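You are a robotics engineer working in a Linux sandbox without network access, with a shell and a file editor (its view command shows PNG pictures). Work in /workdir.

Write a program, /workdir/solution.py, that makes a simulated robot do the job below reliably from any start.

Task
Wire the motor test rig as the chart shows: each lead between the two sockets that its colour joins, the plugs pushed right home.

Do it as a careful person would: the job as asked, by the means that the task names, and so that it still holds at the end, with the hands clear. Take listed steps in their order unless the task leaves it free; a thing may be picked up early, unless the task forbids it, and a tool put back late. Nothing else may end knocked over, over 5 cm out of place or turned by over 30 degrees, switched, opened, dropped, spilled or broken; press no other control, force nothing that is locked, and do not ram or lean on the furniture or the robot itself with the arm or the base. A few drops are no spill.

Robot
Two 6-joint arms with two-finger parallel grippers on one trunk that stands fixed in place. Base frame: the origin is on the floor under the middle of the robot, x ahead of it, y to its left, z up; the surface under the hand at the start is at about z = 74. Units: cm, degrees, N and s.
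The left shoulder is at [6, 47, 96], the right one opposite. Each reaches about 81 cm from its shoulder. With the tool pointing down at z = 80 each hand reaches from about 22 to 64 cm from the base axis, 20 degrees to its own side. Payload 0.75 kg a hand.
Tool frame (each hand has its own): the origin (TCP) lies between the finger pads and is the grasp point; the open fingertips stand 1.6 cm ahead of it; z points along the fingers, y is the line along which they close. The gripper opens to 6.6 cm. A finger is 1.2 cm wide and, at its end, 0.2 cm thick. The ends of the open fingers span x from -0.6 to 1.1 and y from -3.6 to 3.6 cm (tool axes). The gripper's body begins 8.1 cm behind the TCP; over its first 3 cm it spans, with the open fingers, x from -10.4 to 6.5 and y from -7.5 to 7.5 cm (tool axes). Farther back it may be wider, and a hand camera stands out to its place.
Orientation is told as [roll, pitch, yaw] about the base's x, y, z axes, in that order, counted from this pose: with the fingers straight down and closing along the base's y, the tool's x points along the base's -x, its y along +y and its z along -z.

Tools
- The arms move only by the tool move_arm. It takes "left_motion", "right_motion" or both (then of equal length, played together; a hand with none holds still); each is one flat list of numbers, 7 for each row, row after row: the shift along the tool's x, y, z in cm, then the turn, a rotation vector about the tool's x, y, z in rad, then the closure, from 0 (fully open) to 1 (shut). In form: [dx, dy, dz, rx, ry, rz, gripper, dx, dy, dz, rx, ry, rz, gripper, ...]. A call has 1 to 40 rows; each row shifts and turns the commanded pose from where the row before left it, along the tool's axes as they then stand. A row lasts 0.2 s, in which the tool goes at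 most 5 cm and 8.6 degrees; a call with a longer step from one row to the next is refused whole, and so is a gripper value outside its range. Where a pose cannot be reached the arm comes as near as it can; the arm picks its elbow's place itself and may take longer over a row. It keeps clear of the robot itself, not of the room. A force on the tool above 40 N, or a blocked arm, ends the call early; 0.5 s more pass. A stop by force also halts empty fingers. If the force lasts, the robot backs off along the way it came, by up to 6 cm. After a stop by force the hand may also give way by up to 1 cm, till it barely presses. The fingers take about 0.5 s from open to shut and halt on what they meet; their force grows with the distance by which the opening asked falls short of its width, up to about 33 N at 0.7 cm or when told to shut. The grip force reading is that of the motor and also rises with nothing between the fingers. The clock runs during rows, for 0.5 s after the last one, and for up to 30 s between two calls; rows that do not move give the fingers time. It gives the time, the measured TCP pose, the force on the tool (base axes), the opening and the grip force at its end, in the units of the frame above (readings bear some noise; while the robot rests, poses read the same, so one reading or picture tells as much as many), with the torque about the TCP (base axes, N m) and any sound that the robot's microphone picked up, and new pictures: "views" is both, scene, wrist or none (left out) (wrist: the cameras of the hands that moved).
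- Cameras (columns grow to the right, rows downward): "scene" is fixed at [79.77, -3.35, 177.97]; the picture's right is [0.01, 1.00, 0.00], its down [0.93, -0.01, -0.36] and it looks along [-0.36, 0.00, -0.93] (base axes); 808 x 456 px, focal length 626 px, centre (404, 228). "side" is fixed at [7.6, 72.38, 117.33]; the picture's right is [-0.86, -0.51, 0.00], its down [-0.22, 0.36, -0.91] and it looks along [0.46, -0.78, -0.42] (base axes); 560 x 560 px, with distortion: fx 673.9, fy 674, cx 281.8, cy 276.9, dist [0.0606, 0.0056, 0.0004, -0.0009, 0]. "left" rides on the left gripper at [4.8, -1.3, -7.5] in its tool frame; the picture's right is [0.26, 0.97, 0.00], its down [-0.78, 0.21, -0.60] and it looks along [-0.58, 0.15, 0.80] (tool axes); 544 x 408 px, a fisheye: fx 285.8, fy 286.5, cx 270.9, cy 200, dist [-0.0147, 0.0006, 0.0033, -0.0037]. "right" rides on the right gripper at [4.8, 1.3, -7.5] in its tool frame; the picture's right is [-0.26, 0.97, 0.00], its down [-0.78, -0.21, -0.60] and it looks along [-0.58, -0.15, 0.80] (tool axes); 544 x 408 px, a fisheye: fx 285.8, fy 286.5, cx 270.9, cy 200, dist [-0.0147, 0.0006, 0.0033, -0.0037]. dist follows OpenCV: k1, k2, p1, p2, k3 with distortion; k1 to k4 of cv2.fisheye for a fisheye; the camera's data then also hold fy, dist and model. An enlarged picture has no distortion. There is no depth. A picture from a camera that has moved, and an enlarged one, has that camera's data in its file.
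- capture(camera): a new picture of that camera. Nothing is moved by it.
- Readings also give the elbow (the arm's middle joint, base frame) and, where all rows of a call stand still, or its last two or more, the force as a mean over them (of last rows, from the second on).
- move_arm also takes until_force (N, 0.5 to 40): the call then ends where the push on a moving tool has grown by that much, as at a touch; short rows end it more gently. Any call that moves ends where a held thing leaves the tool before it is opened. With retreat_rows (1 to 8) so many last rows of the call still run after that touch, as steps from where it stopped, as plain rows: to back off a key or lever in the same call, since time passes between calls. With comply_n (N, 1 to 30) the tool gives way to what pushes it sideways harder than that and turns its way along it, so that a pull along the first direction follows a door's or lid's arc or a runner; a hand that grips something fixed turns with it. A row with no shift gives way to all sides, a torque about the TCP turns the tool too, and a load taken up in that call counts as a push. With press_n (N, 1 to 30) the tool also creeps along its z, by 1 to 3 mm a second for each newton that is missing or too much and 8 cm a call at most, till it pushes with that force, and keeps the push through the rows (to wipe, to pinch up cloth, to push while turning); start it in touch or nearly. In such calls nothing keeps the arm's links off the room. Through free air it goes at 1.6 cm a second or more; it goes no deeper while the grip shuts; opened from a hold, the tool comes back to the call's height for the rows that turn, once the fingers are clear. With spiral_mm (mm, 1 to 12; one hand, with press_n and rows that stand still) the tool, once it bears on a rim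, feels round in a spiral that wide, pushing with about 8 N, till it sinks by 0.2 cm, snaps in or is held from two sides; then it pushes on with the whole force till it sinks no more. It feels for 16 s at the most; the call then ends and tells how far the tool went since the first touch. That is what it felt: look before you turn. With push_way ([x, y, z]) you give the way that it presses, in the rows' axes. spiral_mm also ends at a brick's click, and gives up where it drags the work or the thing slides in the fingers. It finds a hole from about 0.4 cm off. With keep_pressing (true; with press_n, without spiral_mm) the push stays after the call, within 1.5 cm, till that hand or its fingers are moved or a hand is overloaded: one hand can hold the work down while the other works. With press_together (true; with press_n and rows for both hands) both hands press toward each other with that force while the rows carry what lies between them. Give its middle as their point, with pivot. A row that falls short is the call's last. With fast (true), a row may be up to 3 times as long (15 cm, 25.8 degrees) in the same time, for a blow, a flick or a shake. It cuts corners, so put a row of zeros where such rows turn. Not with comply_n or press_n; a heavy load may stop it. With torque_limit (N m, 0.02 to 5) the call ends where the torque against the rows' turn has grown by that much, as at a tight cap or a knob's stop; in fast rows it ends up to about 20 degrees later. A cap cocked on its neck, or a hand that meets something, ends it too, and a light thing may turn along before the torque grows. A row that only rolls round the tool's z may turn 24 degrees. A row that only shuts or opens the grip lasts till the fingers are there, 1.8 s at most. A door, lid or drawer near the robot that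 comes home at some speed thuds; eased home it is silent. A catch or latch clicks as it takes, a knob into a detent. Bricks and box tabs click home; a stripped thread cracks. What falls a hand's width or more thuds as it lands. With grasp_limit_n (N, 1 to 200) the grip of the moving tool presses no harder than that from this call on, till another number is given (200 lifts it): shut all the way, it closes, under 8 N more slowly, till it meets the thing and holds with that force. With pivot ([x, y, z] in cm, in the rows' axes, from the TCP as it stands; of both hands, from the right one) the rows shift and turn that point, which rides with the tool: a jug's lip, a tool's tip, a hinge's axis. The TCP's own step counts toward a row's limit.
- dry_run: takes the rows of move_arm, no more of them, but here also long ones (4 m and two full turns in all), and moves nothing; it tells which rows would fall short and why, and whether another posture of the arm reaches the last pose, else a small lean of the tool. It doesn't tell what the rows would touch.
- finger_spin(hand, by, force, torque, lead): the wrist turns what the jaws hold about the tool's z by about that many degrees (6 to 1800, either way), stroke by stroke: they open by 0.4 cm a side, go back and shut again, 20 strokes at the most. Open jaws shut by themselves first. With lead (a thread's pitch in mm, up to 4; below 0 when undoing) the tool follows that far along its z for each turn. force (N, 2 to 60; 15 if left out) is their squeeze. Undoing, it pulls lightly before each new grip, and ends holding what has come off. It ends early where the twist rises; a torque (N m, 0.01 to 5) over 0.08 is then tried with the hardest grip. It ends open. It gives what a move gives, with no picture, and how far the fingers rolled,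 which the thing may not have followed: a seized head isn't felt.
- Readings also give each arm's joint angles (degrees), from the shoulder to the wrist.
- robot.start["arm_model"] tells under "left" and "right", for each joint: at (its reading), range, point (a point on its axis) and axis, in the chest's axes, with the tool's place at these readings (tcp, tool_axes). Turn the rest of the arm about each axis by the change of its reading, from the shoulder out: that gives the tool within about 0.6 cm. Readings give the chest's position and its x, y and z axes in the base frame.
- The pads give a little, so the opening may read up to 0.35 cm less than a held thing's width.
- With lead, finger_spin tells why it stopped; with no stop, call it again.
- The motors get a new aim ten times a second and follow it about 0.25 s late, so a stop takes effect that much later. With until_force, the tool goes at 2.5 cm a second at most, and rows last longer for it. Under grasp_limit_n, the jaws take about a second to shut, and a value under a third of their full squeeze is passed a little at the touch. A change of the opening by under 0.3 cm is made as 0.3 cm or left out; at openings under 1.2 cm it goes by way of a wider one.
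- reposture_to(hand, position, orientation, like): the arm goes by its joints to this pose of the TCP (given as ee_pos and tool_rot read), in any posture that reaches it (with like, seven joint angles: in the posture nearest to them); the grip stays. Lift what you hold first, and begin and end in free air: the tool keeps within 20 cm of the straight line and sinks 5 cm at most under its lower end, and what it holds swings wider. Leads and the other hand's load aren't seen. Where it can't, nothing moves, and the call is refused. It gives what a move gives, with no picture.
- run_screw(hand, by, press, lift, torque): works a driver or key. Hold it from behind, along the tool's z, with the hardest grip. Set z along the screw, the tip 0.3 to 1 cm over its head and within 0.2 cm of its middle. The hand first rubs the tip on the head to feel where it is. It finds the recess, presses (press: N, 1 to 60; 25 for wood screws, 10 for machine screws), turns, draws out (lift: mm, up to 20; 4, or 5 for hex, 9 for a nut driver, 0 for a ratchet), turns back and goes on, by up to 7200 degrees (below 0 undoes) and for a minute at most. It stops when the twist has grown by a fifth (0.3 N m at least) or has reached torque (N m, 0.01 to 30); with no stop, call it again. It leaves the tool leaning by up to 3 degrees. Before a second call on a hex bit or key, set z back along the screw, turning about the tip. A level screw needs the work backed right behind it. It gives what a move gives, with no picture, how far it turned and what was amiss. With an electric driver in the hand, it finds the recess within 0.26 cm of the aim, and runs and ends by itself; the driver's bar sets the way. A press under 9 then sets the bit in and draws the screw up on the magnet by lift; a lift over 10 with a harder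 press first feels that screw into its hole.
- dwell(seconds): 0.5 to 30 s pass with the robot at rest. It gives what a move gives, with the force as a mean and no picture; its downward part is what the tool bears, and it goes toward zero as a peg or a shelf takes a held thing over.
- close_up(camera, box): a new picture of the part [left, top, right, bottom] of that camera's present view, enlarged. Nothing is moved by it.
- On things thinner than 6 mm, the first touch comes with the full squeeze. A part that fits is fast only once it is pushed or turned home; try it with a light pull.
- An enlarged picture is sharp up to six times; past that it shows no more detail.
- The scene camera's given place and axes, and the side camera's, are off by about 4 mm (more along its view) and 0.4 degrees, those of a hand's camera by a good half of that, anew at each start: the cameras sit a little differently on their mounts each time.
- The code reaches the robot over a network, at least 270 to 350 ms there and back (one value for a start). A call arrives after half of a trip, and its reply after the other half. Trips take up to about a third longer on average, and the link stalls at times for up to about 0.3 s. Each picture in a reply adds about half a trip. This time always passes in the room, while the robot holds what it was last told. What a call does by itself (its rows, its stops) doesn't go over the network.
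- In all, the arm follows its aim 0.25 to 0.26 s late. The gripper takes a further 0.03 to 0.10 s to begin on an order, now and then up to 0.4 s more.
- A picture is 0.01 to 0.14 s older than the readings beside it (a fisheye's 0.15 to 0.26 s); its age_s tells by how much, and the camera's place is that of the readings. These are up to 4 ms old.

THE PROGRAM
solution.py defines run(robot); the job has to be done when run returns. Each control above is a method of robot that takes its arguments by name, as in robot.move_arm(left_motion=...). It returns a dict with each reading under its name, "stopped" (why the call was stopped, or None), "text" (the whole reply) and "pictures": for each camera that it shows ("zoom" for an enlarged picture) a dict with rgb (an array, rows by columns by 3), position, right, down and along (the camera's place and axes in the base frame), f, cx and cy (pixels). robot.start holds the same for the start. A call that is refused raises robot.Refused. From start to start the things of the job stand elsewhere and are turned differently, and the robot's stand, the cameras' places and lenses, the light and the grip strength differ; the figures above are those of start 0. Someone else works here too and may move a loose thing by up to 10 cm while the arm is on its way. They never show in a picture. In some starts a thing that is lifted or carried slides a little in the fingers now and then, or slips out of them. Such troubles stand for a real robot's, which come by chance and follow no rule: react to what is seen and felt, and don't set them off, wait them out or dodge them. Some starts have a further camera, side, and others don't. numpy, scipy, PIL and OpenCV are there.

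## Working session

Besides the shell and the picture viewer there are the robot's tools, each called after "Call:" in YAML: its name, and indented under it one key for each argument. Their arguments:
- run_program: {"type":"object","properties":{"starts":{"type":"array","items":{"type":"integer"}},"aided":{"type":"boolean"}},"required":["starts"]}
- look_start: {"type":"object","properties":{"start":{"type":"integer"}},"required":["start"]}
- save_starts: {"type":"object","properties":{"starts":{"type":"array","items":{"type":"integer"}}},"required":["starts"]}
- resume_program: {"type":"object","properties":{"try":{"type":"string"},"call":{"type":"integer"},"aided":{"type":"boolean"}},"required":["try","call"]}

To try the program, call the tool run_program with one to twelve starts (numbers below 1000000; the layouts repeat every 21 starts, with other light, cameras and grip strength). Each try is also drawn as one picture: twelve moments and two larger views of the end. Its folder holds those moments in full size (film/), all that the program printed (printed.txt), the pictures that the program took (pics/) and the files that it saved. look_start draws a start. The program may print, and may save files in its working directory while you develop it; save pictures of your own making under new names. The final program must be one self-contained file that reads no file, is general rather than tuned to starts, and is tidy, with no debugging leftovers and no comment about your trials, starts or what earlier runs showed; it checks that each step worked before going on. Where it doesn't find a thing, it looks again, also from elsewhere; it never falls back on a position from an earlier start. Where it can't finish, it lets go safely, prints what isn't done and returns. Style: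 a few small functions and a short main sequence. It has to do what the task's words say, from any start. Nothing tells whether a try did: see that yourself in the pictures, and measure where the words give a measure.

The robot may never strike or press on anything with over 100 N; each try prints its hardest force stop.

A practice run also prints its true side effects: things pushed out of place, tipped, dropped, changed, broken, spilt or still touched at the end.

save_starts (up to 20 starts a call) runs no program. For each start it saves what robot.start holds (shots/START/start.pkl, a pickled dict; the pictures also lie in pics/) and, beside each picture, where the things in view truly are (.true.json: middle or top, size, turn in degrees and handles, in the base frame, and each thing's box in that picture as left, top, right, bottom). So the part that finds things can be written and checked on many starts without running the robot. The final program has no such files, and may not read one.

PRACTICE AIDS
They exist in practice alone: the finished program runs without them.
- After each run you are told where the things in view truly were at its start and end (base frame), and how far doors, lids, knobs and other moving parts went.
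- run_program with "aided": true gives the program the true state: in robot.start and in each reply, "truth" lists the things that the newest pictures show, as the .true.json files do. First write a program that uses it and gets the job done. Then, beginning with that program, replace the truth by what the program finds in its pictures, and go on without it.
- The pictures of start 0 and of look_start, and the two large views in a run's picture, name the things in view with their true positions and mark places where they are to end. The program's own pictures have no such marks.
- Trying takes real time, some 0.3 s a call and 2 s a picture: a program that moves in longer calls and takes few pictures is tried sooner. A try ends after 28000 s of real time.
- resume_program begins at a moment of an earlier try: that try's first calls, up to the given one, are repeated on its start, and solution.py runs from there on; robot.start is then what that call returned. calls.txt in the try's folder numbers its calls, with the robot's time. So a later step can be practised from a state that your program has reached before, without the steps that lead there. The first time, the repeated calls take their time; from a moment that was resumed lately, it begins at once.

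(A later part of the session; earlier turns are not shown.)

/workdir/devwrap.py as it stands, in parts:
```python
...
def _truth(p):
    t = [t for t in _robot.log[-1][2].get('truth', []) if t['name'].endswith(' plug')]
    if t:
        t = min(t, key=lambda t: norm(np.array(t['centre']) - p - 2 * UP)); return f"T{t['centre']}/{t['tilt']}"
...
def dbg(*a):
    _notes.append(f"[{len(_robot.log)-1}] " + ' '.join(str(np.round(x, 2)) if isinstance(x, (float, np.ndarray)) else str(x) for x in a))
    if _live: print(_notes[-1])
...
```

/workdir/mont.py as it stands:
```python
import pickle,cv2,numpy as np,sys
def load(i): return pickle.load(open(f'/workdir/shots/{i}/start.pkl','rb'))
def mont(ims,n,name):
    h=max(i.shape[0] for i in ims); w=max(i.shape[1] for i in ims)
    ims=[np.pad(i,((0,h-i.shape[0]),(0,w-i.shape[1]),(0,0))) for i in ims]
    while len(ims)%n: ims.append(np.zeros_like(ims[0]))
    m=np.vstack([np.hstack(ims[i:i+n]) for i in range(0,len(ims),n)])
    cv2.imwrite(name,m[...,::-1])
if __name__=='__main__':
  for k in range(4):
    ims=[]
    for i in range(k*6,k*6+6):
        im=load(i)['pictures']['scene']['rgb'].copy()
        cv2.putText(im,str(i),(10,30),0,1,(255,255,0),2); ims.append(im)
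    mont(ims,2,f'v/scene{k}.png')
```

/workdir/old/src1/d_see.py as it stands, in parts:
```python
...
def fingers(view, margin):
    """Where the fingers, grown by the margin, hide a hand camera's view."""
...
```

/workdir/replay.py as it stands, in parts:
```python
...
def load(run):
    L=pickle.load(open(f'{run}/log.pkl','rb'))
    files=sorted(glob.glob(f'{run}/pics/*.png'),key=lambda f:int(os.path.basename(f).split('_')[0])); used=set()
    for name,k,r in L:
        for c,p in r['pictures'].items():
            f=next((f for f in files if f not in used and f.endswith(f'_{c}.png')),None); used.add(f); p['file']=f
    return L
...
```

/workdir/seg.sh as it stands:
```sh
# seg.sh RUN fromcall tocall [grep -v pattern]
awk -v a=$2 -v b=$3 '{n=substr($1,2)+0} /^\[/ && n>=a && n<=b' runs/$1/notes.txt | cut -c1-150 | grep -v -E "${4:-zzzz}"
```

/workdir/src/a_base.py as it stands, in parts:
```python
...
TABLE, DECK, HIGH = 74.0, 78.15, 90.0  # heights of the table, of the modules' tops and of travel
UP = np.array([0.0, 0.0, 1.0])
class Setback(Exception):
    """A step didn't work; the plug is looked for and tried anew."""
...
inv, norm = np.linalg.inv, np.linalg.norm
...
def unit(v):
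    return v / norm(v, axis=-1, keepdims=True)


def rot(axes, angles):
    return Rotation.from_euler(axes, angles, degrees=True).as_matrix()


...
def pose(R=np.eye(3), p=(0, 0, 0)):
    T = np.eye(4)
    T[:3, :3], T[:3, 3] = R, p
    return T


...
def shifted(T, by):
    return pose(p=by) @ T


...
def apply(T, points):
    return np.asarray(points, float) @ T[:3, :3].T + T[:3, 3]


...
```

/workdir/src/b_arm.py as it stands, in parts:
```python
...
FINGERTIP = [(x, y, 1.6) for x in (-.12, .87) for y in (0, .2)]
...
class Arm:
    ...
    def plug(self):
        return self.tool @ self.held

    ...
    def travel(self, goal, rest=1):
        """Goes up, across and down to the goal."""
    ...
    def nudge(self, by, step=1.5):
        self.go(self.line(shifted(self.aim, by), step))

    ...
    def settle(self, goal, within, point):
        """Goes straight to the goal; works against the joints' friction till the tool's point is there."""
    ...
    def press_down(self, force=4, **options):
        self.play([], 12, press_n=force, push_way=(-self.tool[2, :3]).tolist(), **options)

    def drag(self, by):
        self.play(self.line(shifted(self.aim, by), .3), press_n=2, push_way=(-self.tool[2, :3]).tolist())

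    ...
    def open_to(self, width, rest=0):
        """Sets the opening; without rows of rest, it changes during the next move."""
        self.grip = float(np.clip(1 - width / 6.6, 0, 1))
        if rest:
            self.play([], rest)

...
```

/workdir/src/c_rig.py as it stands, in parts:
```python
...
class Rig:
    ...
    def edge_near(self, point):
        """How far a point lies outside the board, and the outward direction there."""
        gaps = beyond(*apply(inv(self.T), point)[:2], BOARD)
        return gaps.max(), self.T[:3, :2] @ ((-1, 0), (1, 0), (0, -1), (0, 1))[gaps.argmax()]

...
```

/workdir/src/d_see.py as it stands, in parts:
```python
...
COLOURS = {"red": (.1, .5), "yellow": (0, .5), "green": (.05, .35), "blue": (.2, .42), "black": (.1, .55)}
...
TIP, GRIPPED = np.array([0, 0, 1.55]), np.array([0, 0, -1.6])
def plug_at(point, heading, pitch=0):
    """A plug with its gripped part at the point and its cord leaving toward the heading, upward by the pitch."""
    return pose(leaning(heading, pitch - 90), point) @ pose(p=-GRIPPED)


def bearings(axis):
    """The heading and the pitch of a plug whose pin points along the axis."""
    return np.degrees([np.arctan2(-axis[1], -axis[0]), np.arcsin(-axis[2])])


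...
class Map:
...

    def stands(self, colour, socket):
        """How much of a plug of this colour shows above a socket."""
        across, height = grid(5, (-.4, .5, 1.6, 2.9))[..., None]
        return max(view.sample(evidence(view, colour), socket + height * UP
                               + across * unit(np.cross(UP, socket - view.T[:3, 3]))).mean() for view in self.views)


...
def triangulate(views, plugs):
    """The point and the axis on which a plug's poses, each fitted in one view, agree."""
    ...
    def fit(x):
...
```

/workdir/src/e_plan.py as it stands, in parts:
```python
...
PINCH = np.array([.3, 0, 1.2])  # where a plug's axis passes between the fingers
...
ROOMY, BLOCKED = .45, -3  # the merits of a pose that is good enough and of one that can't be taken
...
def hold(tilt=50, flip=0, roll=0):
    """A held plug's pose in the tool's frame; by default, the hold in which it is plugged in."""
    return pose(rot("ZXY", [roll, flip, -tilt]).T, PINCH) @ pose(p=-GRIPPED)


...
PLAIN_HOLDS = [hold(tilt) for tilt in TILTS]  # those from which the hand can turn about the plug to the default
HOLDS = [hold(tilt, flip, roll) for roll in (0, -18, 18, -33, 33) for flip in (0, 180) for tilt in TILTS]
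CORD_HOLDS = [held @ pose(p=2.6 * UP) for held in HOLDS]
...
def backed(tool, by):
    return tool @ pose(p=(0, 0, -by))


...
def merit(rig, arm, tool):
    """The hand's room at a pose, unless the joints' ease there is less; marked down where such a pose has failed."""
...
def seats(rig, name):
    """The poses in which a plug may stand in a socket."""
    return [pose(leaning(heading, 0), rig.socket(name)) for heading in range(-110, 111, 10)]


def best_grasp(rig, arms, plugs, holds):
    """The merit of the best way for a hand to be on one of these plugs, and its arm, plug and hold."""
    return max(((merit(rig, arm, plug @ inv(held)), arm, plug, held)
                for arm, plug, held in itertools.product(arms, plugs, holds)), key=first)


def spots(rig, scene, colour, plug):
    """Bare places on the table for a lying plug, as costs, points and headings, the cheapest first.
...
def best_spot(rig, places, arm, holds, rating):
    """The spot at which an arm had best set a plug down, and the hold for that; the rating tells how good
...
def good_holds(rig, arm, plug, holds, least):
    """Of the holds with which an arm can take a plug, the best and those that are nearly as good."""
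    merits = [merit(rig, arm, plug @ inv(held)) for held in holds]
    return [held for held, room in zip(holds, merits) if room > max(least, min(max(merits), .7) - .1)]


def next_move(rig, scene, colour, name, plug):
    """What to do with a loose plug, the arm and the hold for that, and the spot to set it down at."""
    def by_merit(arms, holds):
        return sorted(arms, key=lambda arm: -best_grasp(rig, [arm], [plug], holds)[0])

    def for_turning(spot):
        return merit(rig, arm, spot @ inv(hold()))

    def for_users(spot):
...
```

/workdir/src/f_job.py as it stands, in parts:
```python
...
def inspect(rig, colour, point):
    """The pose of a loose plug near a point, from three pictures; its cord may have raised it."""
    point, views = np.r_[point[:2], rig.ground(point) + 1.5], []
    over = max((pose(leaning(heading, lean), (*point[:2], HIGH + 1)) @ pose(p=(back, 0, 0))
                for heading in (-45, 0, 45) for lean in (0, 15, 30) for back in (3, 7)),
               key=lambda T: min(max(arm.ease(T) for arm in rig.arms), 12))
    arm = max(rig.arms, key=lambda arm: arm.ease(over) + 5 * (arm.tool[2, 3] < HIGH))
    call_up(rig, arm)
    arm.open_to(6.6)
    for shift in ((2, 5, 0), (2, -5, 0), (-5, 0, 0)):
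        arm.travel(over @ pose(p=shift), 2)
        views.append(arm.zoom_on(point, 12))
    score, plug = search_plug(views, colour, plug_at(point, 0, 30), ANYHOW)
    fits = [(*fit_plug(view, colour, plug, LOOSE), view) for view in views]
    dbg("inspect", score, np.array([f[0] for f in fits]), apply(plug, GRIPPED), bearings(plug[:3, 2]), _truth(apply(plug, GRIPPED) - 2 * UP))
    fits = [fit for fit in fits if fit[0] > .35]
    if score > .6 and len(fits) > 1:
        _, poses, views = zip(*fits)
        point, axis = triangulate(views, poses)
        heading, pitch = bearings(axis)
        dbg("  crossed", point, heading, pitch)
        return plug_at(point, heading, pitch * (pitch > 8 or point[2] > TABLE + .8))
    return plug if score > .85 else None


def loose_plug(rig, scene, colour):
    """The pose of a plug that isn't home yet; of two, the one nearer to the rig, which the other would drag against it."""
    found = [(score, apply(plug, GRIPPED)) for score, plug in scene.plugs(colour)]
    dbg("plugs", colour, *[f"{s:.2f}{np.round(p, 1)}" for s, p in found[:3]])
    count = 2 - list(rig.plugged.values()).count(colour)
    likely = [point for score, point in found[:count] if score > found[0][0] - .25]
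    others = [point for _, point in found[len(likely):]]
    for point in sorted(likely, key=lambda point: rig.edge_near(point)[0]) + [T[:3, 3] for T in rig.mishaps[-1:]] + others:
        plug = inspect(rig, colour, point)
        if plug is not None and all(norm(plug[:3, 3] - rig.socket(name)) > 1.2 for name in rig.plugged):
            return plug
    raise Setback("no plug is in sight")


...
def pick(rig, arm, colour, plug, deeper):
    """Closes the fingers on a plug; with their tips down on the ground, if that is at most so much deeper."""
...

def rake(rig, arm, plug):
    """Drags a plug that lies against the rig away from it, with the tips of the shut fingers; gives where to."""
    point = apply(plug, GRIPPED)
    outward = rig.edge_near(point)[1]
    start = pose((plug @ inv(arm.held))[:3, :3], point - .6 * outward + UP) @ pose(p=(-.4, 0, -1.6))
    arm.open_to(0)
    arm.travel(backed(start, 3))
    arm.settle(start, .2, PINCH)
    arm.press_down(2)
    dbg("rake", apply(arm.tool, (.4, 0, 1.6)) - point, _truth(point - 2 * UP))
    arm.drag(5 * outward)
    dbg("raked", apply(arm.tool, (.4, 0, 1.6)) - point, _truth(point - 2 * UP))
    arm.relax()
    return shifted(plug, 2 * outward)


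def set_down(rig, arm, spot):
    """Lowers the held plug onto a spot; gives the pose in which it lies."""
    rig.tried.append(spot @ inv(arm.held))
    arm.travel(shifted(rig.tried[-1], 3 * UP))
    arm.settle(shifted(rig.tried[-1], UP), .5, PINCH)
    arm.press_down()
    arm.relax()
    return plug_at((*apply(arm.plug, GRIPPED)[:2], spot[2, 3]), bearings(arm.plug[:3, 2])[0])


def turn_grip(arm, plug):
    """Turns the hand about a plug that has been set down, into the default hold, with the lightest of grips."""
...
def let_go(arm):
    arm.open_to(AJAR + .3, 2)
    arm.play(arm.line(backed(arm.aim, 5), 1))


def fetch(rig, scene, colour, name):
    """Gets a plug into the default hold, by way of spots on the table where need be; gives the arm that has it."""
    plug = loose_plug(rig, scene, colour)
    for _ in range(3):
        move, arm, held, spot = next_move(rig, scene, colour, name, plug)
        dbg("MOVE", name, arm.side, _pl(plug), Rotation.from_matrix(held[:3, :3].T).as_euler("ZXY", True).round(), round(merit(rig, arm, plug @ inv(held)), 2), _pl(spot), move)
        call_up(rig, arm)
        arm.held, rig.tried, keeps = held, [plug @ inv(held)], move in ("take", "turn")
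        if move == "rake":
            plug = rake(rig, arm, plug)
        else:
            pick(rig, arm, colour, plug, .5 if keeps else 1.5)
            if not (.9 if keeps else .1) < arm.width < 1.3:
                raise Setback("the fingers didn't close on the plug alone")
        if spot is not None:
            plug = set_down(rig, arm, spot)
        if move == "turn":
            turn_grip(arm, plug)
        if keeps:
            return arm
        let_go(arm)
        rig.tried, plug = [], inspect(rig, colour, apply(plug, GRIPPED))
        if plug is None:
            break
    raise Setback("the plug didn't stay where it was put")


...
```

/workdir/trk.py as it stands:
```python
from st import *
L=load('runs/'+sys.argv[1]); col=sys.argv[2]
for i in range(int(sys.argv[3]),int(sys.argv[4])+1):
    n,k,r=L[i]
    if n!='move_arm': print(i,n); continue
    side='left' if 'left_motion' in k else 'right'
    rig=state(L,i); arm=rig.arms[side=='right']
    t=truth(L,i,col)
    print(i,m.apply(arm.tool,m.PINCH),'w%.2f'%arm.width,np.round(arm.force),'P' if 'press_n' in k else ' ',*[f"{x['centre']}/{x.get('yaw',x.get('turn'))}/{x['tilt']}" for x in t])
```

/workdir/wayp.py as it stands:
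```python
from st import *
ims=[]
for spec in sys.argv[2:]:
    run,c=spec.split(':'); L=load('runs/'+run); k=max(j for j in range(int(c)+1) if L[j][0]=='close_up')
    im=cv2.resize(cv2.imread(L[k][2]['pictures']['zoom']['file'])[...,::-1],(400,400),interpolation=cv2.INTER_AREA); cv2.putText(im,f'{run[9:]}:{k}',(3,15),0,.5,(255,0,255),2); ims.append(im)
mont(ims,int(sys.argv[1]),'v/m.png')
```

Call:
run_program:
  starts: [0,3,9,7,11,4]
  aided: true

```text
start 0: the program ran to its end; ended at 481 s after 243 calls; force stops 0; side effects: none; picture: runs/028_start0/film.png
truly, at the start (base frame, cm): red lead middle [46.6, 34.1, 74.2]; red plug middle [35.5, 32.4, 74.6], turned -71.0 degrees; red plug middle [36.9, 28.4, 74.6], turned -71.0 degrees; yellow lead middle [51.6, 23.9, 74.2]; yellow plug middle [40.3, 23.7, 74.6], turned -78.0 degrees; yellow plug middle [41.2, 19.6, 74.6], turned -78.0 degrees; green lead middle [50.5, 15.7, 74.2]; green plug middle [40.0, 11.9, 74.6], turned -59.0 degrees; green plug middle [42.2, 8.3, 74.6], turned -59.0 degrees; blue lead middle [43.0, -27.3, 74.2]; blue plug middle [31.6, -27.7, 74.6], turned -55.0 degrees; blue plug middle [34.0, -31.1, 74.6], turned -55.0 degrees; black lead middle [68.2, -35.3, 74.2]; black plug middle [57.9, -39.7, 74.6], turned -56.0 degrees; black plug middle [60.2, -43.2, 74.6], turned -56.0 degrees; wiring chart middle [77.0, 0.8, 87.3], turned -94.0 degrees
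truly, at the end (base frame, cm): red lead middle [46.6, 34.1, 74.2]; red plug middle [35.5, 32.4, 74.6], turned -71.0 degrees; red plug middle [36.9, 28.4, 74.6], turned -71.0 degrees; yellow lead middle [40.5, 2.2, 76.2]; yellow plug middle [39.5, 19.5, 74.7], turned 178.0 degrees; yellow plug middle [34.7, -14.2, 74.6], turned -16.0 degrees; green lead middle [50.5, 15.7, 74.2]; green plug middle [40.0, 11.9, 74.6], turned -59.0 degrees; green plug middle [42.2, 8.3, 74.6], turned -59.0 degrees; blue lead middle [49.8, -40.1, 74.7]; blue plug middle [44.9, -30.0, 74.7], turned -121.0 degrees; blue plug middle [47.3, -33.5, 74.6], turned -114.0 degrees; black lead middle [68.2, -35.3, 74.2]; black plug middle [57.9, -39.7, 74.6], turned -56.0 degrees; black plug middle [60.2, -43.2, 74.6], turned -56.0 degrees

start 3: the program ran to its end; ended at 555 s after 278 calls; force stops 0; side effects: none; picture: runs/028_start3/film.png
truly, at the start (base frame, cm): red lead middle [61.9, 30.9, 74.2]; red plug middle [52.1, 35.9, 74.6], turned -111.0 degrees; red plug middle [50.5, 32.0, 74.6], turned -104.0 degrees; yellow lead middle [45.7, 22.4, 74.2]; yellow plug middle [35.1, 17.9, 74.6], turned -56.0 degrees; yellow plug middle [37.7, 14.7, 74.6], turned -56.0 degrees; green lead middle [54.1, 24.1, 74.3]; green plug middle [43.2, 22.2, 74.6], turned -67.0 degrees; green plug middle [44.5, 18.0, 74.6], turned -68.0 degrees; blue lead middle [61.4, -27.0, 74.2]; blue plug middle [52.5, -24.9, 74.6], turned -77.0 degrees; blue plug middle [53.4, -29.0, 74.6], turned -77.0 degrees; black lead middle [56.5, -46.5, 74.2]; black plug middle [48.6, -38.6, 74.6], turned -124.0 degrees; black plug middle [46.2, -42.1, 74.6], turned -124.0 degrees; wiring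 chart middle [77.6, -7.8, 87.3], turned -99.0 degrees
truly, at the end (base frame, cm): red lead middle [61.9, 30.9, 74.2]; red plug middle [52.1, 35.9, 74.6], turned -111.0 degrees; red plug middle [50.5, 32.0, 74.6], turned -104.0 degrees; yellow lead middle [35.1, 5.0, 74.5]; yellow plug middle [36.1, -9.3, 74.6], turned 16.0 degrees; yellow plug middle [32.7, 19.4, 74.6], turned -179.0 degrees; green lead middle [48.8, 12.6, 74.9]; green plug middle [38.1, 5.2, 74.8], turned 111.0 degrees; green plug middle [38.8, 18.3, 74.6], turned 84.0 degrees; blue lead middle [52.1, -22.6, 74.9]; blue plug middle [41.3, -29.5, 74.6], turned -50.0 degrees; blue plug middle [51.4, -29.4, 74.6], turned -14.0 degrees; black lead middle [56.5, -46.5, 74.2]; black plug middle [48.6, -38.6, 74.6], turned -124.0 degrees; black plug middle [46.2, -42.1, 74.6], turned -124.0 degrees; wiring chart middle [77.6, -7.8, 87.3], turned -99.0 degrees

start 9: the program ran to its end; ended at 288 s after 150 calls; force stops 0; side effects: none; picture: runs/028_start9/film.png
truly, at the start (base frame, cm): red lead middle [60.7, 28.1, 74.2]; red plug middle [49.7, 30.5, 74.6], turned -91.0 degrees; red plug middle [49.6, 26.3, 74.6], turned -91.0 degrees; yellow lead middle [53.9, 15.6, 74.2]; yellow plug middle [42.7, 16.5, 74.6], turned -84.0 degrees; yellow plug middle [43.2, 12.3, 74.6], turned -84.0 degrees; green lead middle [58.8, 7.9, 74.2]; green plug middle [47.6, 8.4, 74.6], turned -82.0 degrees; green plug middle [48.2, 4.2, 74.6], turned -82.0 degrees; blue lead middle [62.4, -36.4, 74.3]; blue plug middle [53.9, -32.9, 74.6], turned -90.0 degrees; blue plug middle [53.9, -37.1, 74.6], turned -90.0 degrees; black lead middle [53.3, -48.7, 74.2]; black plug middle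 [42.3, -46.7, 74.6], turned -90.0 degrees; black plug middle [42.3, -50.8, 74.6], turned -90.0 degrees
truly, at the end (base frame, cm): red lead middle [60.7, 28.1, 74.2]; red plug middle [49.7, 30.5, 74.6], turned -91.0 degrees; red plug middle [49.6, 26.3, 74.6], turned -91.0 degrees; yellow lead middle [53.9, 15.6, 74.2]; yellow plug middle [42.7, 16.5, 74.6], turned -84.0 degrees; yellow plug middle [43.2, 12.3, 74.6], turned -84.0 degrees; green lead middle [58.8, 7.9, 74.2]; green plug middle [47.6, 8.4, 74.6], turned -82.0 degrees; green plug middle [48.2, 4.2, 74.6], turned -82.0 degrees; blue lead middle [39.7, -35.2, 75.0]; blue plug middle [44.1, -39.6, 74.6], turned -162.0 degrees; blue plug middle [38.5, -34.4, 74.8], turned -102.0 degrees; black lead middle [53.3, -48.7, 74.2]; black plug middle [42.3, -46.7, 74.6], turned -90.0 degrees; black plug middle [42.3, -50.8, 74.6], turned -90.0 degrees; wiring chart middle [76.6, -20.6, 87.3], turned -93.0 degrees

start 7: the program ran to its end; ended at 518 s after 268 calls; force stops 0; side effects: none; picture: runs/028_start7/film.png
truly, at the start (base frame, cm): red lead middle [52.5, 36.7, 74.2]; red plug middle [41.3, 38.2, 74.6], turned -87.0 degrees; red plug middle [41.5, 34.0, 74.6], turned -87.0 degrees; yellow lead middle [66.4, 24.1, 74.2]; yellow plug middle [55.2, 24.9, 74.6], turned -83.0 degrees; yellow plug middle [55.7, 20.7, 74.6], turned -83.0 degrees; green lead middle [58.2, 17.6, 74.2]; green plug middle [47.1, 19.8, 74.6], turned -85.0 degrees; green plug middle [47.4, 15.6, 74.6], turned -85.0 degrees; blue lead middle [51.3, -27.4, 74.2]; blue plug middle [40.9, -23.2, 74.6], turned -101.0 degrees; blue plug middle [40.1, -27.4, 74.6], turned -101.0 degrees; black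 lead middle [50.3, -36.2, 74.2]; black plug middle [39.4, -33.4, 74.6], turned -94.0 degrees; black plug middle [39.1, -37.6, 74.6], turned -94.0 degrees
truly, at the end (base frame, cm): red lead middle [52.5, 36.7, 74.2]; red plug middle [41.3, 38.2, 74.6], turned -87.0 degrees; red plug middle [41.5, 34.0, 74.6], turned -87.0 degrees; yellow lead middle [44.3, 9.4, 76.6]; yellow plug middle [51.1, 25.7, 74.7], turned 153.0 degrees; yellow plug middle [35.6, -5.5, 74.6], turned -14.0 degrees; green lead middle [57.9, 18.6, 74.2]; green plug middle [46.3, 20.4, 74.6], turned -85.0 degrees; green plug middle [47.8, 19.1, 74.6], turned -101.0 degrees; blue lead middle [48.1, -22.5, 75.9]; blue plug middle [38.1, -22.7, 74.6], turned 79.0 degrees; blue plug middle [40.2, -28.7, 74.6], turned 140.0 degrees; black lead middle [50.3, -36.2, 74.2]; black plug middle [39.4, -33.4, 74.6], turned -94.0 degrees; black plug middle [39.1, -37.6, 74.6], turned -94.0 degrees

start 11: the program ran to its end; ended at 309 s after 162 calls; force stops 0; side effects: none; picture: runs/028_start11/film.png
truly, at the start (base frame, cm): red lead middle [65.7, 32.2, 74.2]; red plug middle [56.4, 38.6, 74.6], turned -114.0 degrees; red plug middle [54.7, 34.7, 74.6], turned -114.0 degrees; yellow lead middle [62.3, 18.4, 74.2]; yellow plug middle [54.0, 26.0, 74.6], turned -121.0 degrees; yellow plug middle [51.8, 22.4, 74.6], turned -121.0 degrees; green lead middle [46.0, 11.9, 74.9]; green plug middle [35.3, 15.0, 74.6], turned -92.0 degrees; green plug middle [35.1, 10.8, 74.6], turned -92.0 degrees; blue lead middle [63.7, -27.4, 74.2]; blue plug middle [54.7, -25.0, 74.6], turned -94.0 degrees; blue plug middle [54.4, -29.2, 74.6], turned -94.0 degrees; black lead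 middle [53.8, -32.5, 74.2]; black plug middle [42.5, -32.9, 74.6], turned -53.0 degrees; black plug middle [45.0, -36.3, 74.6], turned -53.0 degrees
truly, at the end (base frame, cm): red lead middle [65.7, 32.2, 74.2]; red plug middle [56.4, 38.6, 74.6], turned -114.0 degrees; red plug middle [54.7, 34.7, 74.6], turned -114.0 degrees; yellow lead middle [62.3, 18.4, 74.2]; yellow plug middle [54.0, 26.0, 74.6], turned -121.0 degrees; yellow plug middle [51.8, 22.4, 74.6], turned -121.0 degrees; green lead middle [46.0, 11.9, 74.9]; green plug middle [35.3, 15.0, 74.6], turned -92.0 degrees; green plug middle [35.1, 10.8, 74.6], turned -92.0 degrees; blue lead middle [53.0, -21.1, 77.0]; blue plug middle [40.8, -26.0, 74.6], turned -72.0 degrees; blue plug middle [53.0, -29.3, 74.8], turned -18.0 degrees; black lead middle [53.8, -32.5, 74.2]; black plug middle [42.5, -32.9, 74.6], turned -53.0 degrees; black plug middle [45.0, -36.3, 74.6], turned -53.0 degrees; wiring chart middle [78.8, -14.6, 87.3], turned -95.0 degrees

start 4: the program ran to its end; ended at 406 s after 216 calls; force stops 0; side effects: none; picture: runs/028_start4/film.png
truly, at the start (base frame, cm): red lead middle [45.7, 15.6, 74.2]; red plug middle [34.7, 17.0, 74.6], turned -90.0 degrees; red plug middle [34.7, 12.8, 74.6], turned -90.0 degrees; yellow lead middle [65.4, 22.9, 74.2]; yellow plug middle [54.5, 20.4, 74.6], turned -66.0 degrees; yellow plug middle [56.1, 16.5, 74.6], turned -66.0 degrees; green lead middle [58.1, 10.8, 74.2]; green plug middle [47.1, 12.8, 74.6], turned -90.0 degrees; green plug middle [47.1, 8.7, 74.6], turned -90.0 degrees; blue lead middle [43.1, -27.4, 74.2]; blue plug middle [34.3, -20.1, 74.6], turned -105.0 degrees; blue plug middle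 [33.2, -24.1, 74.6], turned -105.0 degrees; black lead middle [70.4, -43.2, 74.2]; black plug middle [59.4, -41.3, 74.6], turned -89.0 degrees; black plug middle [59.5, -45.5, 74.6], turned -89.0 degrees
truly, at the end (base frame, cm): red lead middle [45.7, 16.4, 74.2]; red plug middle [34.7, 17.0, 74.6], turned -90.0 degrees; red plug middle [34.8, 12.9, 74.6], turned -83.0 degrees; yellow lead middle [57.7, 9.7, 74.8]; yellow plug middle [53.0, 20.5, 74.6], turned -144.0 degrees; yellow plug middle [45.6, 12.2, 74.6], turned -115.0 degrees; green lead middle [58.2, 11.4, 74.2]; green plug middle [47.2, 14.1, 74.6], turned -97.0 degrees; green plug middle [47.7, 12.6, 74.6], turned -110.0 degrees; blue lead middle [46.8, -33.5, 75.8]; blue plug middle [51.0, -28.3, 74.6], turned -154.0 degrees; blue plug middle [36.3, -28.5, 74.6], turned -123.0 degrees; black lead middle [70.4, -43.2, 74.2]; black plug middle [59.4, -41.3, 74.6], turned -89.0 degrees; black plug middle [59.5, -45.5, 74.6], turned -89.0 degrees; wiring chart middle [76.8, -1.7, 87.3], turned -90.0 degrees
```

```bash
cd /workdir && for r in runs/028*; do echo $r; grep -E "PLACE|EDGE|rake|LOST|SETBACK|grip|Error|STOP" $r/notes.txt | cut -c1-110 | awk '/PLACE/{skip=1; print; next} /grip/&&skip{skip=0; next} {print}'; done
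```

```text
runs/028_start0
[34] PLACE (4.5, -15.75, 0) -0.01 right
[56] EDGE 0.99 rake right [-33.   0. -95.] -0.2
[60] rake [-0.1   0.71 -0.18] T[52.6, -26.1, 74.6]/90
[61] raked [-0.16 -1.99 -0.13] T[52.6, -28.7, 74.6]/90
[70] EDGE 6.84 turn right [ -0.   0. -95.] 1.32
[81] grip 1.04 [-0.33  0.04  0.07] T[52.1, -31.5, 74.6]/91
[99] PLACE (-3, -15.75, 0) 1.05 right
[124] EDGE 2.03 take right [ -0.   0. -50.] 1.24
[132] grip 1.04 [-0.45 -0.14  0.07] T[44.8, -27.1, 74.7]/86
[150] PLACE (-3, 15.75, 0) 0.74 left
[175] EDGE 0.05 lay out left [-162.    0.   85.] 0.82
[184] grip 1.12 [-0.16  0.16 -0.09] T[45.3, 4.9, 75.8]/90
[201] PLACE (-7.75, 4, 90) 0.35 left
[227] EDGE 0.73 lay out right [ 33.   0. -65.] 0.53
[237] grip 1.04 [-0.09 -0.33 -0.09] T[41.6, -7.4, 75.1]/72
runs/028_start11
[34] PLACE (4.5, -15.75, 0) -0.29 right
[61] EDGE 0.82 rake right [ -18.    0. -110.] -2.11
[65] rake [-0.08  0.53 -0.29] T[53.1, -21.3, 74.6]/90
[66] raked [-0.07 -2.21 -0.3 ] T[53.1, -24.1, 74.6]/90
[75] EDGE 6.85 turn right [  -0.    0. -110.] 1.33
[84] grip 1.03 [-0.42  0.34 -0.17] T[54.1, -27.0, 74.6]/91
[101] PLACE (-3, -15.75, 0) 1.04 right
[126] EDGE 1.29 lay out right [-33.   0. -80.] 0.67
[134] grip 1.04 [-0.1  -0.15  0.26] T[45.7, -21.7, 74.6]/88
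[151] PLACE (-3, 15.75, 0) -2.37 left
[162] PLACE (-7.75, 4, 90) -2.89 left
runs/028_start3
[34] PLACE (4.5, -15.75, 0) -0.01 right
[57] EDGE 0.9 rake right [162.   0. 100.] -1.74
[62] rake [ 0.07  0.66 -0.3 ] T[53.4, -21.2, 74.6]/90
[63] raked [-0.12 -1.94 -0.27] T[53.3, -23.8, 74.6]/90
[72] EDGE 6.8 turn right [  -0.    0. -110.] 0.94
[87] grip 0.0 [0.77 0.23 0.02] T[53.0, -29.0, 74.6]/90
[100] PLACE (-3, -15.75, 0) 0.68 right
[125] EDGE 0.83 lay out right [-33.   0. -80.] 0.32
[133] grip 1.05 [-0.02 -0.16 -0.1 ] T[46.5, -21.4, 74.7]/81
[150] PLACE (-3, 15.75, 0) 1.52 left
[178] EDGE 0.94 rake left [ 18.   0. -95.] -1.45
[182] rake [ 0.02 -0.53  0.74] T[45.3, 10.8, 74.6]/90
[183] raked [-0.33  2.25  0.62] T[45.0, 13.7, 74.6]/90
[192] EDGE 3.68 turn left [ -0.   0. -80.] 1.52
[200] grip 1.05 [0.14 0.11 0.1 ] T[42.1, 13.7, 74.6]/90
[218] PLACE (-7.75, 4, 90) 0.15 left
[247] EDGE 0.99 rake right [ 33.   0. -95.] -0.74
[252] rake [ 0.92 -0.03  0.1 ] T[41.3, -1.5, 74.6]/90
[253] raked [-3.99  0.01 -0.66] T[40.1, -1.4, 74.6]/87
[263] EDGE 2.15 lay out right [ 18.   0. -80.] 0.7
[272] grip 1.09 [0.11 0.05 0.24] T[40.2, -1.5, 74.6]/88
runs/028_start4
[34] PLACE (4.5, -15.75, 0) -0.68 right
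[57] EDGE 1.42 lay out right [-33.   0. -80.] 0.46
[68] grip 1.05 [-0.2   0.06 -0.02] T[53.4, -26.5, 74.9]/74
[85] PLACE (-3, -15.75, 0) 1.05 right
[109] EDGE 0.61 lay out right [-33.   0. -65.] 1.53
[119] grip 1.05 [0.12 0.31 0.32] T[45.4, -25.8, 75.5]/78
[137] PLACE (-3, 15.75, 0) 0.75 left
[170] EDGE 1.13 rake left [ 18.   0. -95.] -0.86
[175] rake [ 0.18 -0.68 -0.09] T[45.6, 6.5, 74.6]/90
[176] raked [-0.46  2.35 -0.13] T[45.0, 9.5, 74.6]/90
[185] EDGE 6.96 turn left [  -0.    0. -110.] 1.52
[201] grip 1.0 [0.82 0.24 0.12] T[45.6, 12.1, 74.6]/90
[202] STOP stopped in row 2 (left hand): the held thing left the tool; the commanded pose is now the 
[202] SETBACK stopped in row 2 (left hand): the held thing left the tool; the commanded pose is now the measur
[216] PLACE (-7.75, 4, 90) -3.42 right
runs/028_start7
[34] PLACE (4.5, -15.75, 0) -0.67 right
[57] EDGE 3.01 rake right [-18.   0. -65.] -4.59
[61] rake [0.23 0.59 0.94] T[50.7, -22.6, 74.6]/90
[62] raked [ 0.46 -4.19  0.  ] T[50.3, -22.9, 74.6]/90
[71] EDGE 3.1 take right [ -0.   0. -50.] 1.45
[80] grip 1.04 [-0.09 -0.15  0.03] T[49.8, -22.9, 74.6]/89
[81] STOP stopped in row 8 (right hand): the held thing left the tool; the commanded pose is now the
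[81] SETBACK stopped in row 8 (right hand): the held thing left the tool; the commanded pose is now the measur
[96] PLACE (-3, -15.75, 0) 1.04 right
[118] EDGE 1.38 lay out right [-33.   0. -65.] 0.62
[126] grip 1.0 [0.22 0.   0.09] T[44.9, -21.4, 74.6]/90
[145] PLACE (-3, 15.75, 0) 0.75 left
[177] EDGE 1.27 rake left [ 18.   0. -95.] -0.41
[182] rake [ 0.08 -0.73  0.07] T[45.9, 11.3, 74.6]/90
[183] raked [-0.39  2.08  0.04] T[45.5, 14.1, 74.6]/90
[192] EDGE 6.96 turn left [ -0.   0. -95.] 1.52
[208] grip 1.04 [-0.03 -0.08  0.1 ] T[46.5, 17.0, 74.6]/89
[225] PLACE (-7.75, 4, 90) 0.45 left
[251] EDGE 1.42 lay out right [ 33.   0. -95.] 0.36
[261] grip 1.08 [ 0.03 -0.08  0.12] T[41.0, -1.5, 74.7]/83
runs/028_start9
[34] PLACE (4.5, -15.75, 0) -0.2 right
[59] EDGE 0.64 lay out right [147.   0.  85.] 0.74
[69] grip 1.08 [-0.23  0.01  0.04] T[52.9, -31.1, 74.8]/79
[87] PLACE (-3, -15.75, 0) 0.74 right
[113] EDGE 0.87 turn right [ -0.   0. -80.] 0.61
[121] grip 1.04 [-0.74  0.03  0.1 ] T[46.2, -30.8, 75.9]/106
[139] PLACE (-3, 15.75, 0) -2.05 left
[150] PLACE (-7.75, 4, 90) -1.07 left
```

```bash
cd /workdir && sh seg.sh 028_start3 72 88; python3 trk.py 028_start3 blue 73 87 | cut -c1-130; sh seg.sh 028_start4 185 202; python3 trk.py 028_start7 blue 76 81| cut -c1-130; python3 - <<'E'
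from st import *
L=load('runs/028_start3'); print(L[63][2]['text'][:400]); print(len(L[63][1]['right_motion'])/7, L[63][2]['t']-L[62][2]['t'])
E
python3 trk.py 028_start3 blue 62 66 | cut -c1-130; python3 wayp.py 4 028_start3:86 028_start4:200 028_start7:79 028_start7:57
```

```text
[72] inspect 0.76 [0.69 0.79 0.82] [ 53.55 -27.14  75.34] [17.65 -8.91] T[53.6, -27.3, 74.6]/90
[72]   crossed [ 53.68 -27.54  74.66] 24.93 -0.11
[72] EDGE 6.8 turn right [  -0.    0. -110.] 0.94
[75] settle 2 [ 0.05  0.06 -0.31] [ 0.02  0.04 -0.4 ]
[76] near 0.93 0.79 [ 52.1  -28.38  74.63] [-0.03 -0.1   0.19] [-0.2  -0.45  6.57]
[84] settle 8 [-0.11 -0.02 -0.3 ] [-0.52  2.09 -0.15]
[87] grip 0.0 [0.77 0.23 0.02] T[53.0, -29.0, 74.6]/90
73 [ 52.56 -27.93  78.78] w3.00 [2. 2. 3.]   [53.6, -27.3, 74.6]/-64.0/90 [53.3, -28.9, 74.6]/-73.0/90
74 [ 52.96 -27.87  76.51] w3.00 [-5. -2.  3.]   [53.6, -27.3, 74.6]/-64.0/90 [53.3, -28.9, 74.6]/-73.0/90
75 [ 53.63 -27.6   76.47] w3.00 [-6. -3.  1.]   [53.6, -27.3, 74.6]/-64.0/90 [53.3, -28.9, 74.6]/-73.0/90
76 close_up
77 [ 53.8  -27.69  75.84] w2.18 [-1. -1.  4.]   [53.6, -27.3, 74.6]/-64.0/90 [53.3, -28.9, 74.6]/-73.0/90
78 [ 53.87 -27.69  75.51] w2.18 [1. 0. 4.]   [53.6, -27.3, 74.6]/-64.0/90 [53.3, -28.9, 74.6]/-73.0/90
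79 [ 53.89 -27.62  75.43] w2.22 [3. 1. 8.]   [53.6, -27.3, 74.6]/-64.0/90 [53.3, -28.8, 74.6]/-72.0/90
80 [ 53.89 -27.62  75.44] w2.22 [5. 2. 6.]   [53.6, -27.3, 74.6]/-64.0/90 [53.3, -28.8, 74.6]/-72.0/90
81 [ 53.74 -27.68  75.47] w2.22 [10.  3.  3.]   [53.6, -27.3, 74.6]/-64.0/90 [53.2, -28.9, 74.6]/-72.0/90
82 [ 53.7  -27.69  75.47] w2.22 [10.  4.  6.]   [53.6, -27.3, 74.6]/-64.0/90 [53.2, -28.9, 74.6]/-72.0/90
83 [ 53.69 -27.71  75.44] w2.18 [8. 4. 7.]   [53.6, -27.3, 74.6]/-64.0/90 [53.1, -28.9, 74.6]/-72.0/90
84 [ 53.66 -27.7   75.44] w2.22 [9. 3. 8.]   [53.6, -27.3, 74.6]/-64.0/90 [53.1, -28.9, 74.6]/-72.0/90
85 [ 53.6  -27.69  75.45] w2.22 [7. 1. 7.] P [53.6, -27.3, 74.6]/-64.0/90 [53.1, -28.9, 74.6]/-72.0/90
86 [ 53.42 -27.5   75.46] w0.00 [4. 2. 7.]   [53.5, -27.3, 74.6]/-66.0/90 [53.0, -29.0, 74.6]/-74.0/90
87 [ 53.42 -27.5   75.46] w0.00 [ 0. -0.  5.]   [53.5, -27.3, 74.6]/-66.0/90 [53.0, -29.0, 74.6]/-74.0/90
[185] inspect 0.62 [0.76 0.76 0.88] [46.28 11.79 73.94] [-9.33 12.72] T[45.5, 12.0, 74.6]/90
[185]   crossed [46.05 12.12 74.47] -16.65 3.86
[185] EDGE 6.96 turn left [  -0.    0. -110.] 1.52
[188] settle 2 [ 0.12 -0.   -0.17] [ 0.02  0.14 -0.06]
[189] near 1.08 0.81 [44.39 12.62 74.46] [-0.01 -0.    0.13] [-1.19 -0.66 -1.7 ]
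[198] settle 8 [-0.12  0.12 -0.37] [1.58 1.83 0.64]
[201] grip 1.0 [0.82 0.24 0.12] T[45.6, 12.1, 74.6]/90
[202] STOP stopped in row 2 (left hand): the held thing left the tool; the commanded pose is now the 
[202] SETBACK stopped in row 2 (left hand): the held thing left the tool; the commanded pose is now the measured one
76 [ 51.21 -23.28  75.33] w2.16 [2. 0. 3.]   [50.0, -22.9, 74.6]/27.0/90 [40.7, -28.7, 74.6]/99.0/90
77 [ 50.95 -23.3   75.05] w2.16 [4. 1. 2.]   [50.0, -22.9, 74.6]/27.0/90 [40.7, -28.7, 74.6]/99.0/90
78 [ 50.88 -23.3   74.42] w2.24 [-4. -2.  8.] P [50.0, -22.9, 74.6]/27.0/90 [40.7, -28.7, 74.6]/99.0/90
79 [ 50.83 -23.28  74.44] w1.04 [-5. -2.  5.]   [49.8, -22.9, 74.6]/26.0/89 [40.7, -28.7, 74.6]/99.0/90
80 [ 50.82 -23.27  74.44] w1.04 [0. 0. 4.]   [49.8, -22.9, 74.6]/26.0/89 [40.7, -28.7, 74.6]/99.0/90
81 [ 51.06 -26.04  83.76] w0.00 [1. 0. 3.]   [48.1, -22.8, 74.6]/22.0/90 [40.6, -28.7, 74.6]/93.0/90
t: 139.2
left_ee_pos: [33.99, 26.22, 116.95]
left_tool_rot: [-0.3, -19.7, -15.1]
left_wrist_force: [-0.2, 0.0, 0.5]
left_wrist_torque: [0.02, 0.01, 0.0]
left_gripper_width: 6.59
left_grip_force: 0.1
left_joint angles: [41.3, -11.1, 0.0, 83.2, -8.3, 89.9, 24.8]
left_elbow: [6.11, 46.9, 126.6]
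right_ee_pos: [52.98, -22.89, 75.98]
right_tool_rot: [-18.2, 13.8, 172.9]
right_wrist_force: [5.8, 8.4, 6.4
17.0 4.299999999999983
62 [ 53.66 -21.07  74.71] w0.00 [-9. -6.  9.] P [53.4, -21.2, 74.6]/-103.0/90 [53.3, -28.7, 74.6]/-68.0/90
63 [ 53.46 -23.68  74.73] w0.00 [6. 8. 6.] P [53.3, -23.8, 74.6]/-102.0/90 [53.3, -28.8, 74.6]/-69.0/90
64 [ 54.2  -24.97  74.8 ] w0.00 [-1. -0.  0.]   [53.7, -25.5, 74.6]/-78.0/90 [53.3, -28.8, 74.6]/-70.0/90
65 [ 54.25 -24.71  75.  ] w2.50 [-1.  1.  1.]   [53.8, -27.0, 74.6]/-63.0/90 [53.3, -28.8, 74.6]/-71.0/90
66 [ 52.96 -26.42  78.92] w2.50 [ 7.  3. -6.]   [53.6, -27.3, 74.6]/-64.0/90 [53.3, -28.9, 74.6]/-73.0/90
```

View /workdir/v/m.png

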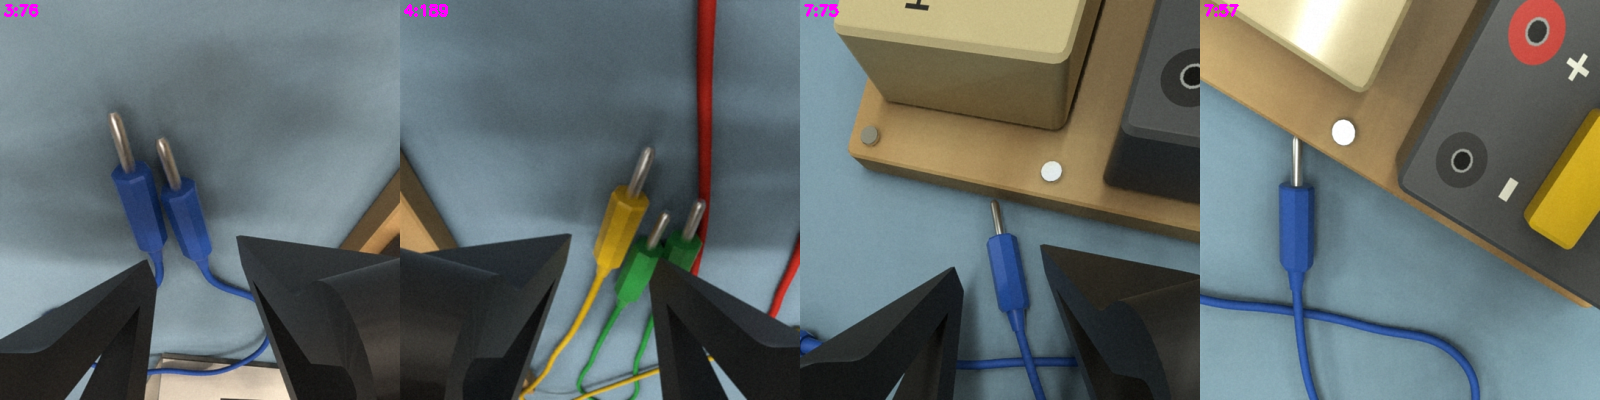

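```bash
cd /workdir && cat > ed.py <<'E'
def sub(f,a,b,n=1):
    f='/workdir/'+(f if '.' in f else {'a':'src/a_base.py','b':'src/b_arm.py','c':'src/c_rig.py','d':'src/d_see.py','e':'src/e_plan.py','f':'src/f_job.py'}[f])
    s=open(f).read(); assert s.count(a)>=1,(f,a); open(f,'w').write(s.replace(a,b) if n==0 else s.replace(a,b,n))
def cut(f,a,b,new):
    f='/workdir/'+(f if '.' in f else {'a':'src/a_base.py','b':'src/b_arm.py','c':'src/c_rig.py','d':'src/d_see.py','e':'src/e_plan.py','f':'src/f_job.py'}[f])
    s=open(f).read(); i=s.index(a); j=s.index(b,i) if b else len(s); open(f,'w').write(s[:i]+new+s[j:])
E
python3 - <<'E'
from ed import *
sub('d','''    def stands(self, colour, socket):''','''    def crowding(self, point):
        """How much of the rig or of any lead there is at a point."""
        near = np.exp(-norm(self.points[..., :2] - point[:2], axis=2) ** 2 / .5) + 1e-12
        return np.average(self.on_rig + sum(map(self.shows, COLOURS)), weights=near)

    def stands(self, colour, socket):''')
cut('e','def next_move(',None,'''def way_to_rake(rig, scene, plug):
    """The arm and the hold with which to drag a plug sideways, away from what it lies against, and where to."""
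    point = apply(plug, GRIPPED)
    gap, outward = rig.edge_near(point)
    way = max(plug[:3, 1], -plug[:3, 1], key=lambda way: (
        scene.crowding(point - 1.4 * way) - scene.crowding(point + 1.4 * way) + way @ outward / max(gap, 1) ** 2))
    _, arm, _, held = best_grasp(rig, rig.arms, [shifted(plug, UP + .5 * way)], HOLDS)
    return arm, held, shifted(plug, 2.5 * way)


def next_move(rig, scene, colour, name, plug):
    """What to do with a loose plug, the arm and the hold for that, and the spot to bring it to."""
    def by_merit(arms, holds):
        return sorted(arms, key=lambda arm: -best_grasp(rig, [arm], [plug], holds)[0])

    def for_turning(spot):
        return merit(rig, arm, spot @ inv(hold()))

    def for_users(spot):
        return min(best_grasp(rig, users, [spot @ pose(rot("X", turn))], PLAIN_HOLDS[:3])[0] for turn in (0, -40, 40))

    point = apply(plug, GRIPPED)
    gap, outward = rig.edge_near(point)
    can_rake = gap > -1.5 and point[2] < TABLE + 2.5 and outward @ rig.T[:3, 0] < .5
    if can_rake and sum(norm(apply(T, PINCH) - point) < 1.5 for T in rig.mishaps) % 3 == 2:
        return "rake", *way_to_rake(rig, scene, plug)
    rooms = {arm: best_grasp(rig, [arm], seats(rig, name), [hold()])[0] for arm in rig.arms}
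    users = [arm for arm in rig.arms if rooms[arm] >= min(max(rooms.values()), .7)]
    room, arm, _, held = best_grasp(rig, users, [plug], [hold()])
    if room > ROOMY:
        return "take", arm, held, None
    places = spots(rig, scene, colour, plug)
    for arm in by_merit(users, PLAIN_HOLDS):
        spot, held = best_spot(rig, places, arm, good_holds(rig, arm, plug, PLAIN_HOLDS, ROOMY), for_turning)
        if spot is not None and for_turning(spot) > ROOMY:
            return "turn", arm, held, spot
    for holds, least in ((HOLDS, .2), (HOLDS + CORD_HOLDS, BLOCKED)):
        for arm in by_merit(rig.arms, holds):
            spot, held = best_spot(rig, places, arm, good_holds(rig, arm, plug, holds, least), for_users)
            if spot is not None:
                return "lay out", arm, held, spot
        if can_rake and gap < 4:
            return "rake", *way_to_rake(rig, scene, plug)
    raise Setback("no hand can get at the plug")
''')
cut('f','def rake(','def set_down(','''def rake(rig, arm, plug, spot):
    """Drags a plug toward a spot with the tips of the shut fingers."""
    point, way = apply(plug, GRIPPED), unit((spot - plug)[:3, 3])
    start = pose((plug @ inv(arm.held))[:3, :3], point - .6 * way + UP) @ pose(p=-np.mean(FINGERTIP, 0))
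    arm.open_to(0)
    arm.travel(backed(start, 3))
    arm.settle(start, .2, PINCH)
    arm.press_down(2)
    arm.drag(5 * way)
    dbg("raked", apply(arm.tool, (.4, 0, 1.6)) - point, _truth(point - 2 * UP))
    arm.aim = arm.reading
    arm.nudge(5 * UP)


''')
cut('f','        arm.held, rig.tried, keeps =','        rig.tried, plug = [], inspect','''        arm.held, rig.tried, keeps = held, [plug @ inv(held)], move in ("take", "turn")
        if move == "rake":
            rig.mishaps += rig.tried
            rake(rig, arm, plug, spot)
        else:
            pick(rig, arm, colour, plug, .5 if keeps else 1.5)
            if not (.9 if keeps else .1) < arm.width < 1.3:
                raise Setback("the fingers didn't close on the plug alone")
            if move != "take":
                spot = set_down(rig, arm, spot)
            if move == "turn":
                turn_grip(arm, spot)
            if keeps:
                return arm
            let_go(arm)
''')
sub('f','rig.tried, plug = [], inspect(rig, colour, apply(plug, GRIPPED))','rig.tried, plug = [], inspect(rig, colour, apply(spot, GRIPPED))')
cut('f','    fits = [fit for fit in fits if fit[0] > .35]','def loose_plug','''    fits = [fit for fit in fits if fit[0] > .35]
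    if score > .6 and len(fits) > 1:
        _, poses, views = zip(*fits)
        point, axis = triangulate(views, poses)
    elif score > .85:
        point, axis = apply(plug, GRIPPED), plug[:3, 2]
    else:
        return None
    heading, pitch = bearings(axis)
    dbg("  crossed", point, heading, pitch)
    return plug_at((*point[:2], max(point[2], TABLE + .5)), heading, pitch * (pitch > 8 or point[2] > TABLE + .8))


''')
E
sh build.sh; python3 t_nm.py "027_start9:460:blue:SPEED WIPER" "027_start11:370:blue:SPEED WIPER" "027_start7:397:green:SPEED LOW" "027_start7:539:blue:SPEED WIPER"
```

```text
027_start9:460:blue:SPEED WIPER rake right [ 53.02 -30.87  74.55] [ -33.    0. -110.] (array([ 53.02, -33.37,  74.55]), array([-0.,  0.])) 1.5
027_start11:370:blue:SPEED WIPER rake right [ 53.83 -21.17  74.55] [147.   0. 115.] (array([ 54.48, -23.58,  74.55]), array([15.,  0.])) 1.5
027_start7:397:green:SPEED LOW rake left [44.95 11.65 74.55] [ 33.   0. -95.] (array([45.6 , 14.07, 74.55]), array([-15.,   0.])) 1.5
027_start7:539:blue:SPEED WIPER rake right [ 42.33 -21.67  74.55] [-33.   0. -95.] (array([ 42.98, -24.09,  74.55]), array([15.,  0.])) 1.5
```

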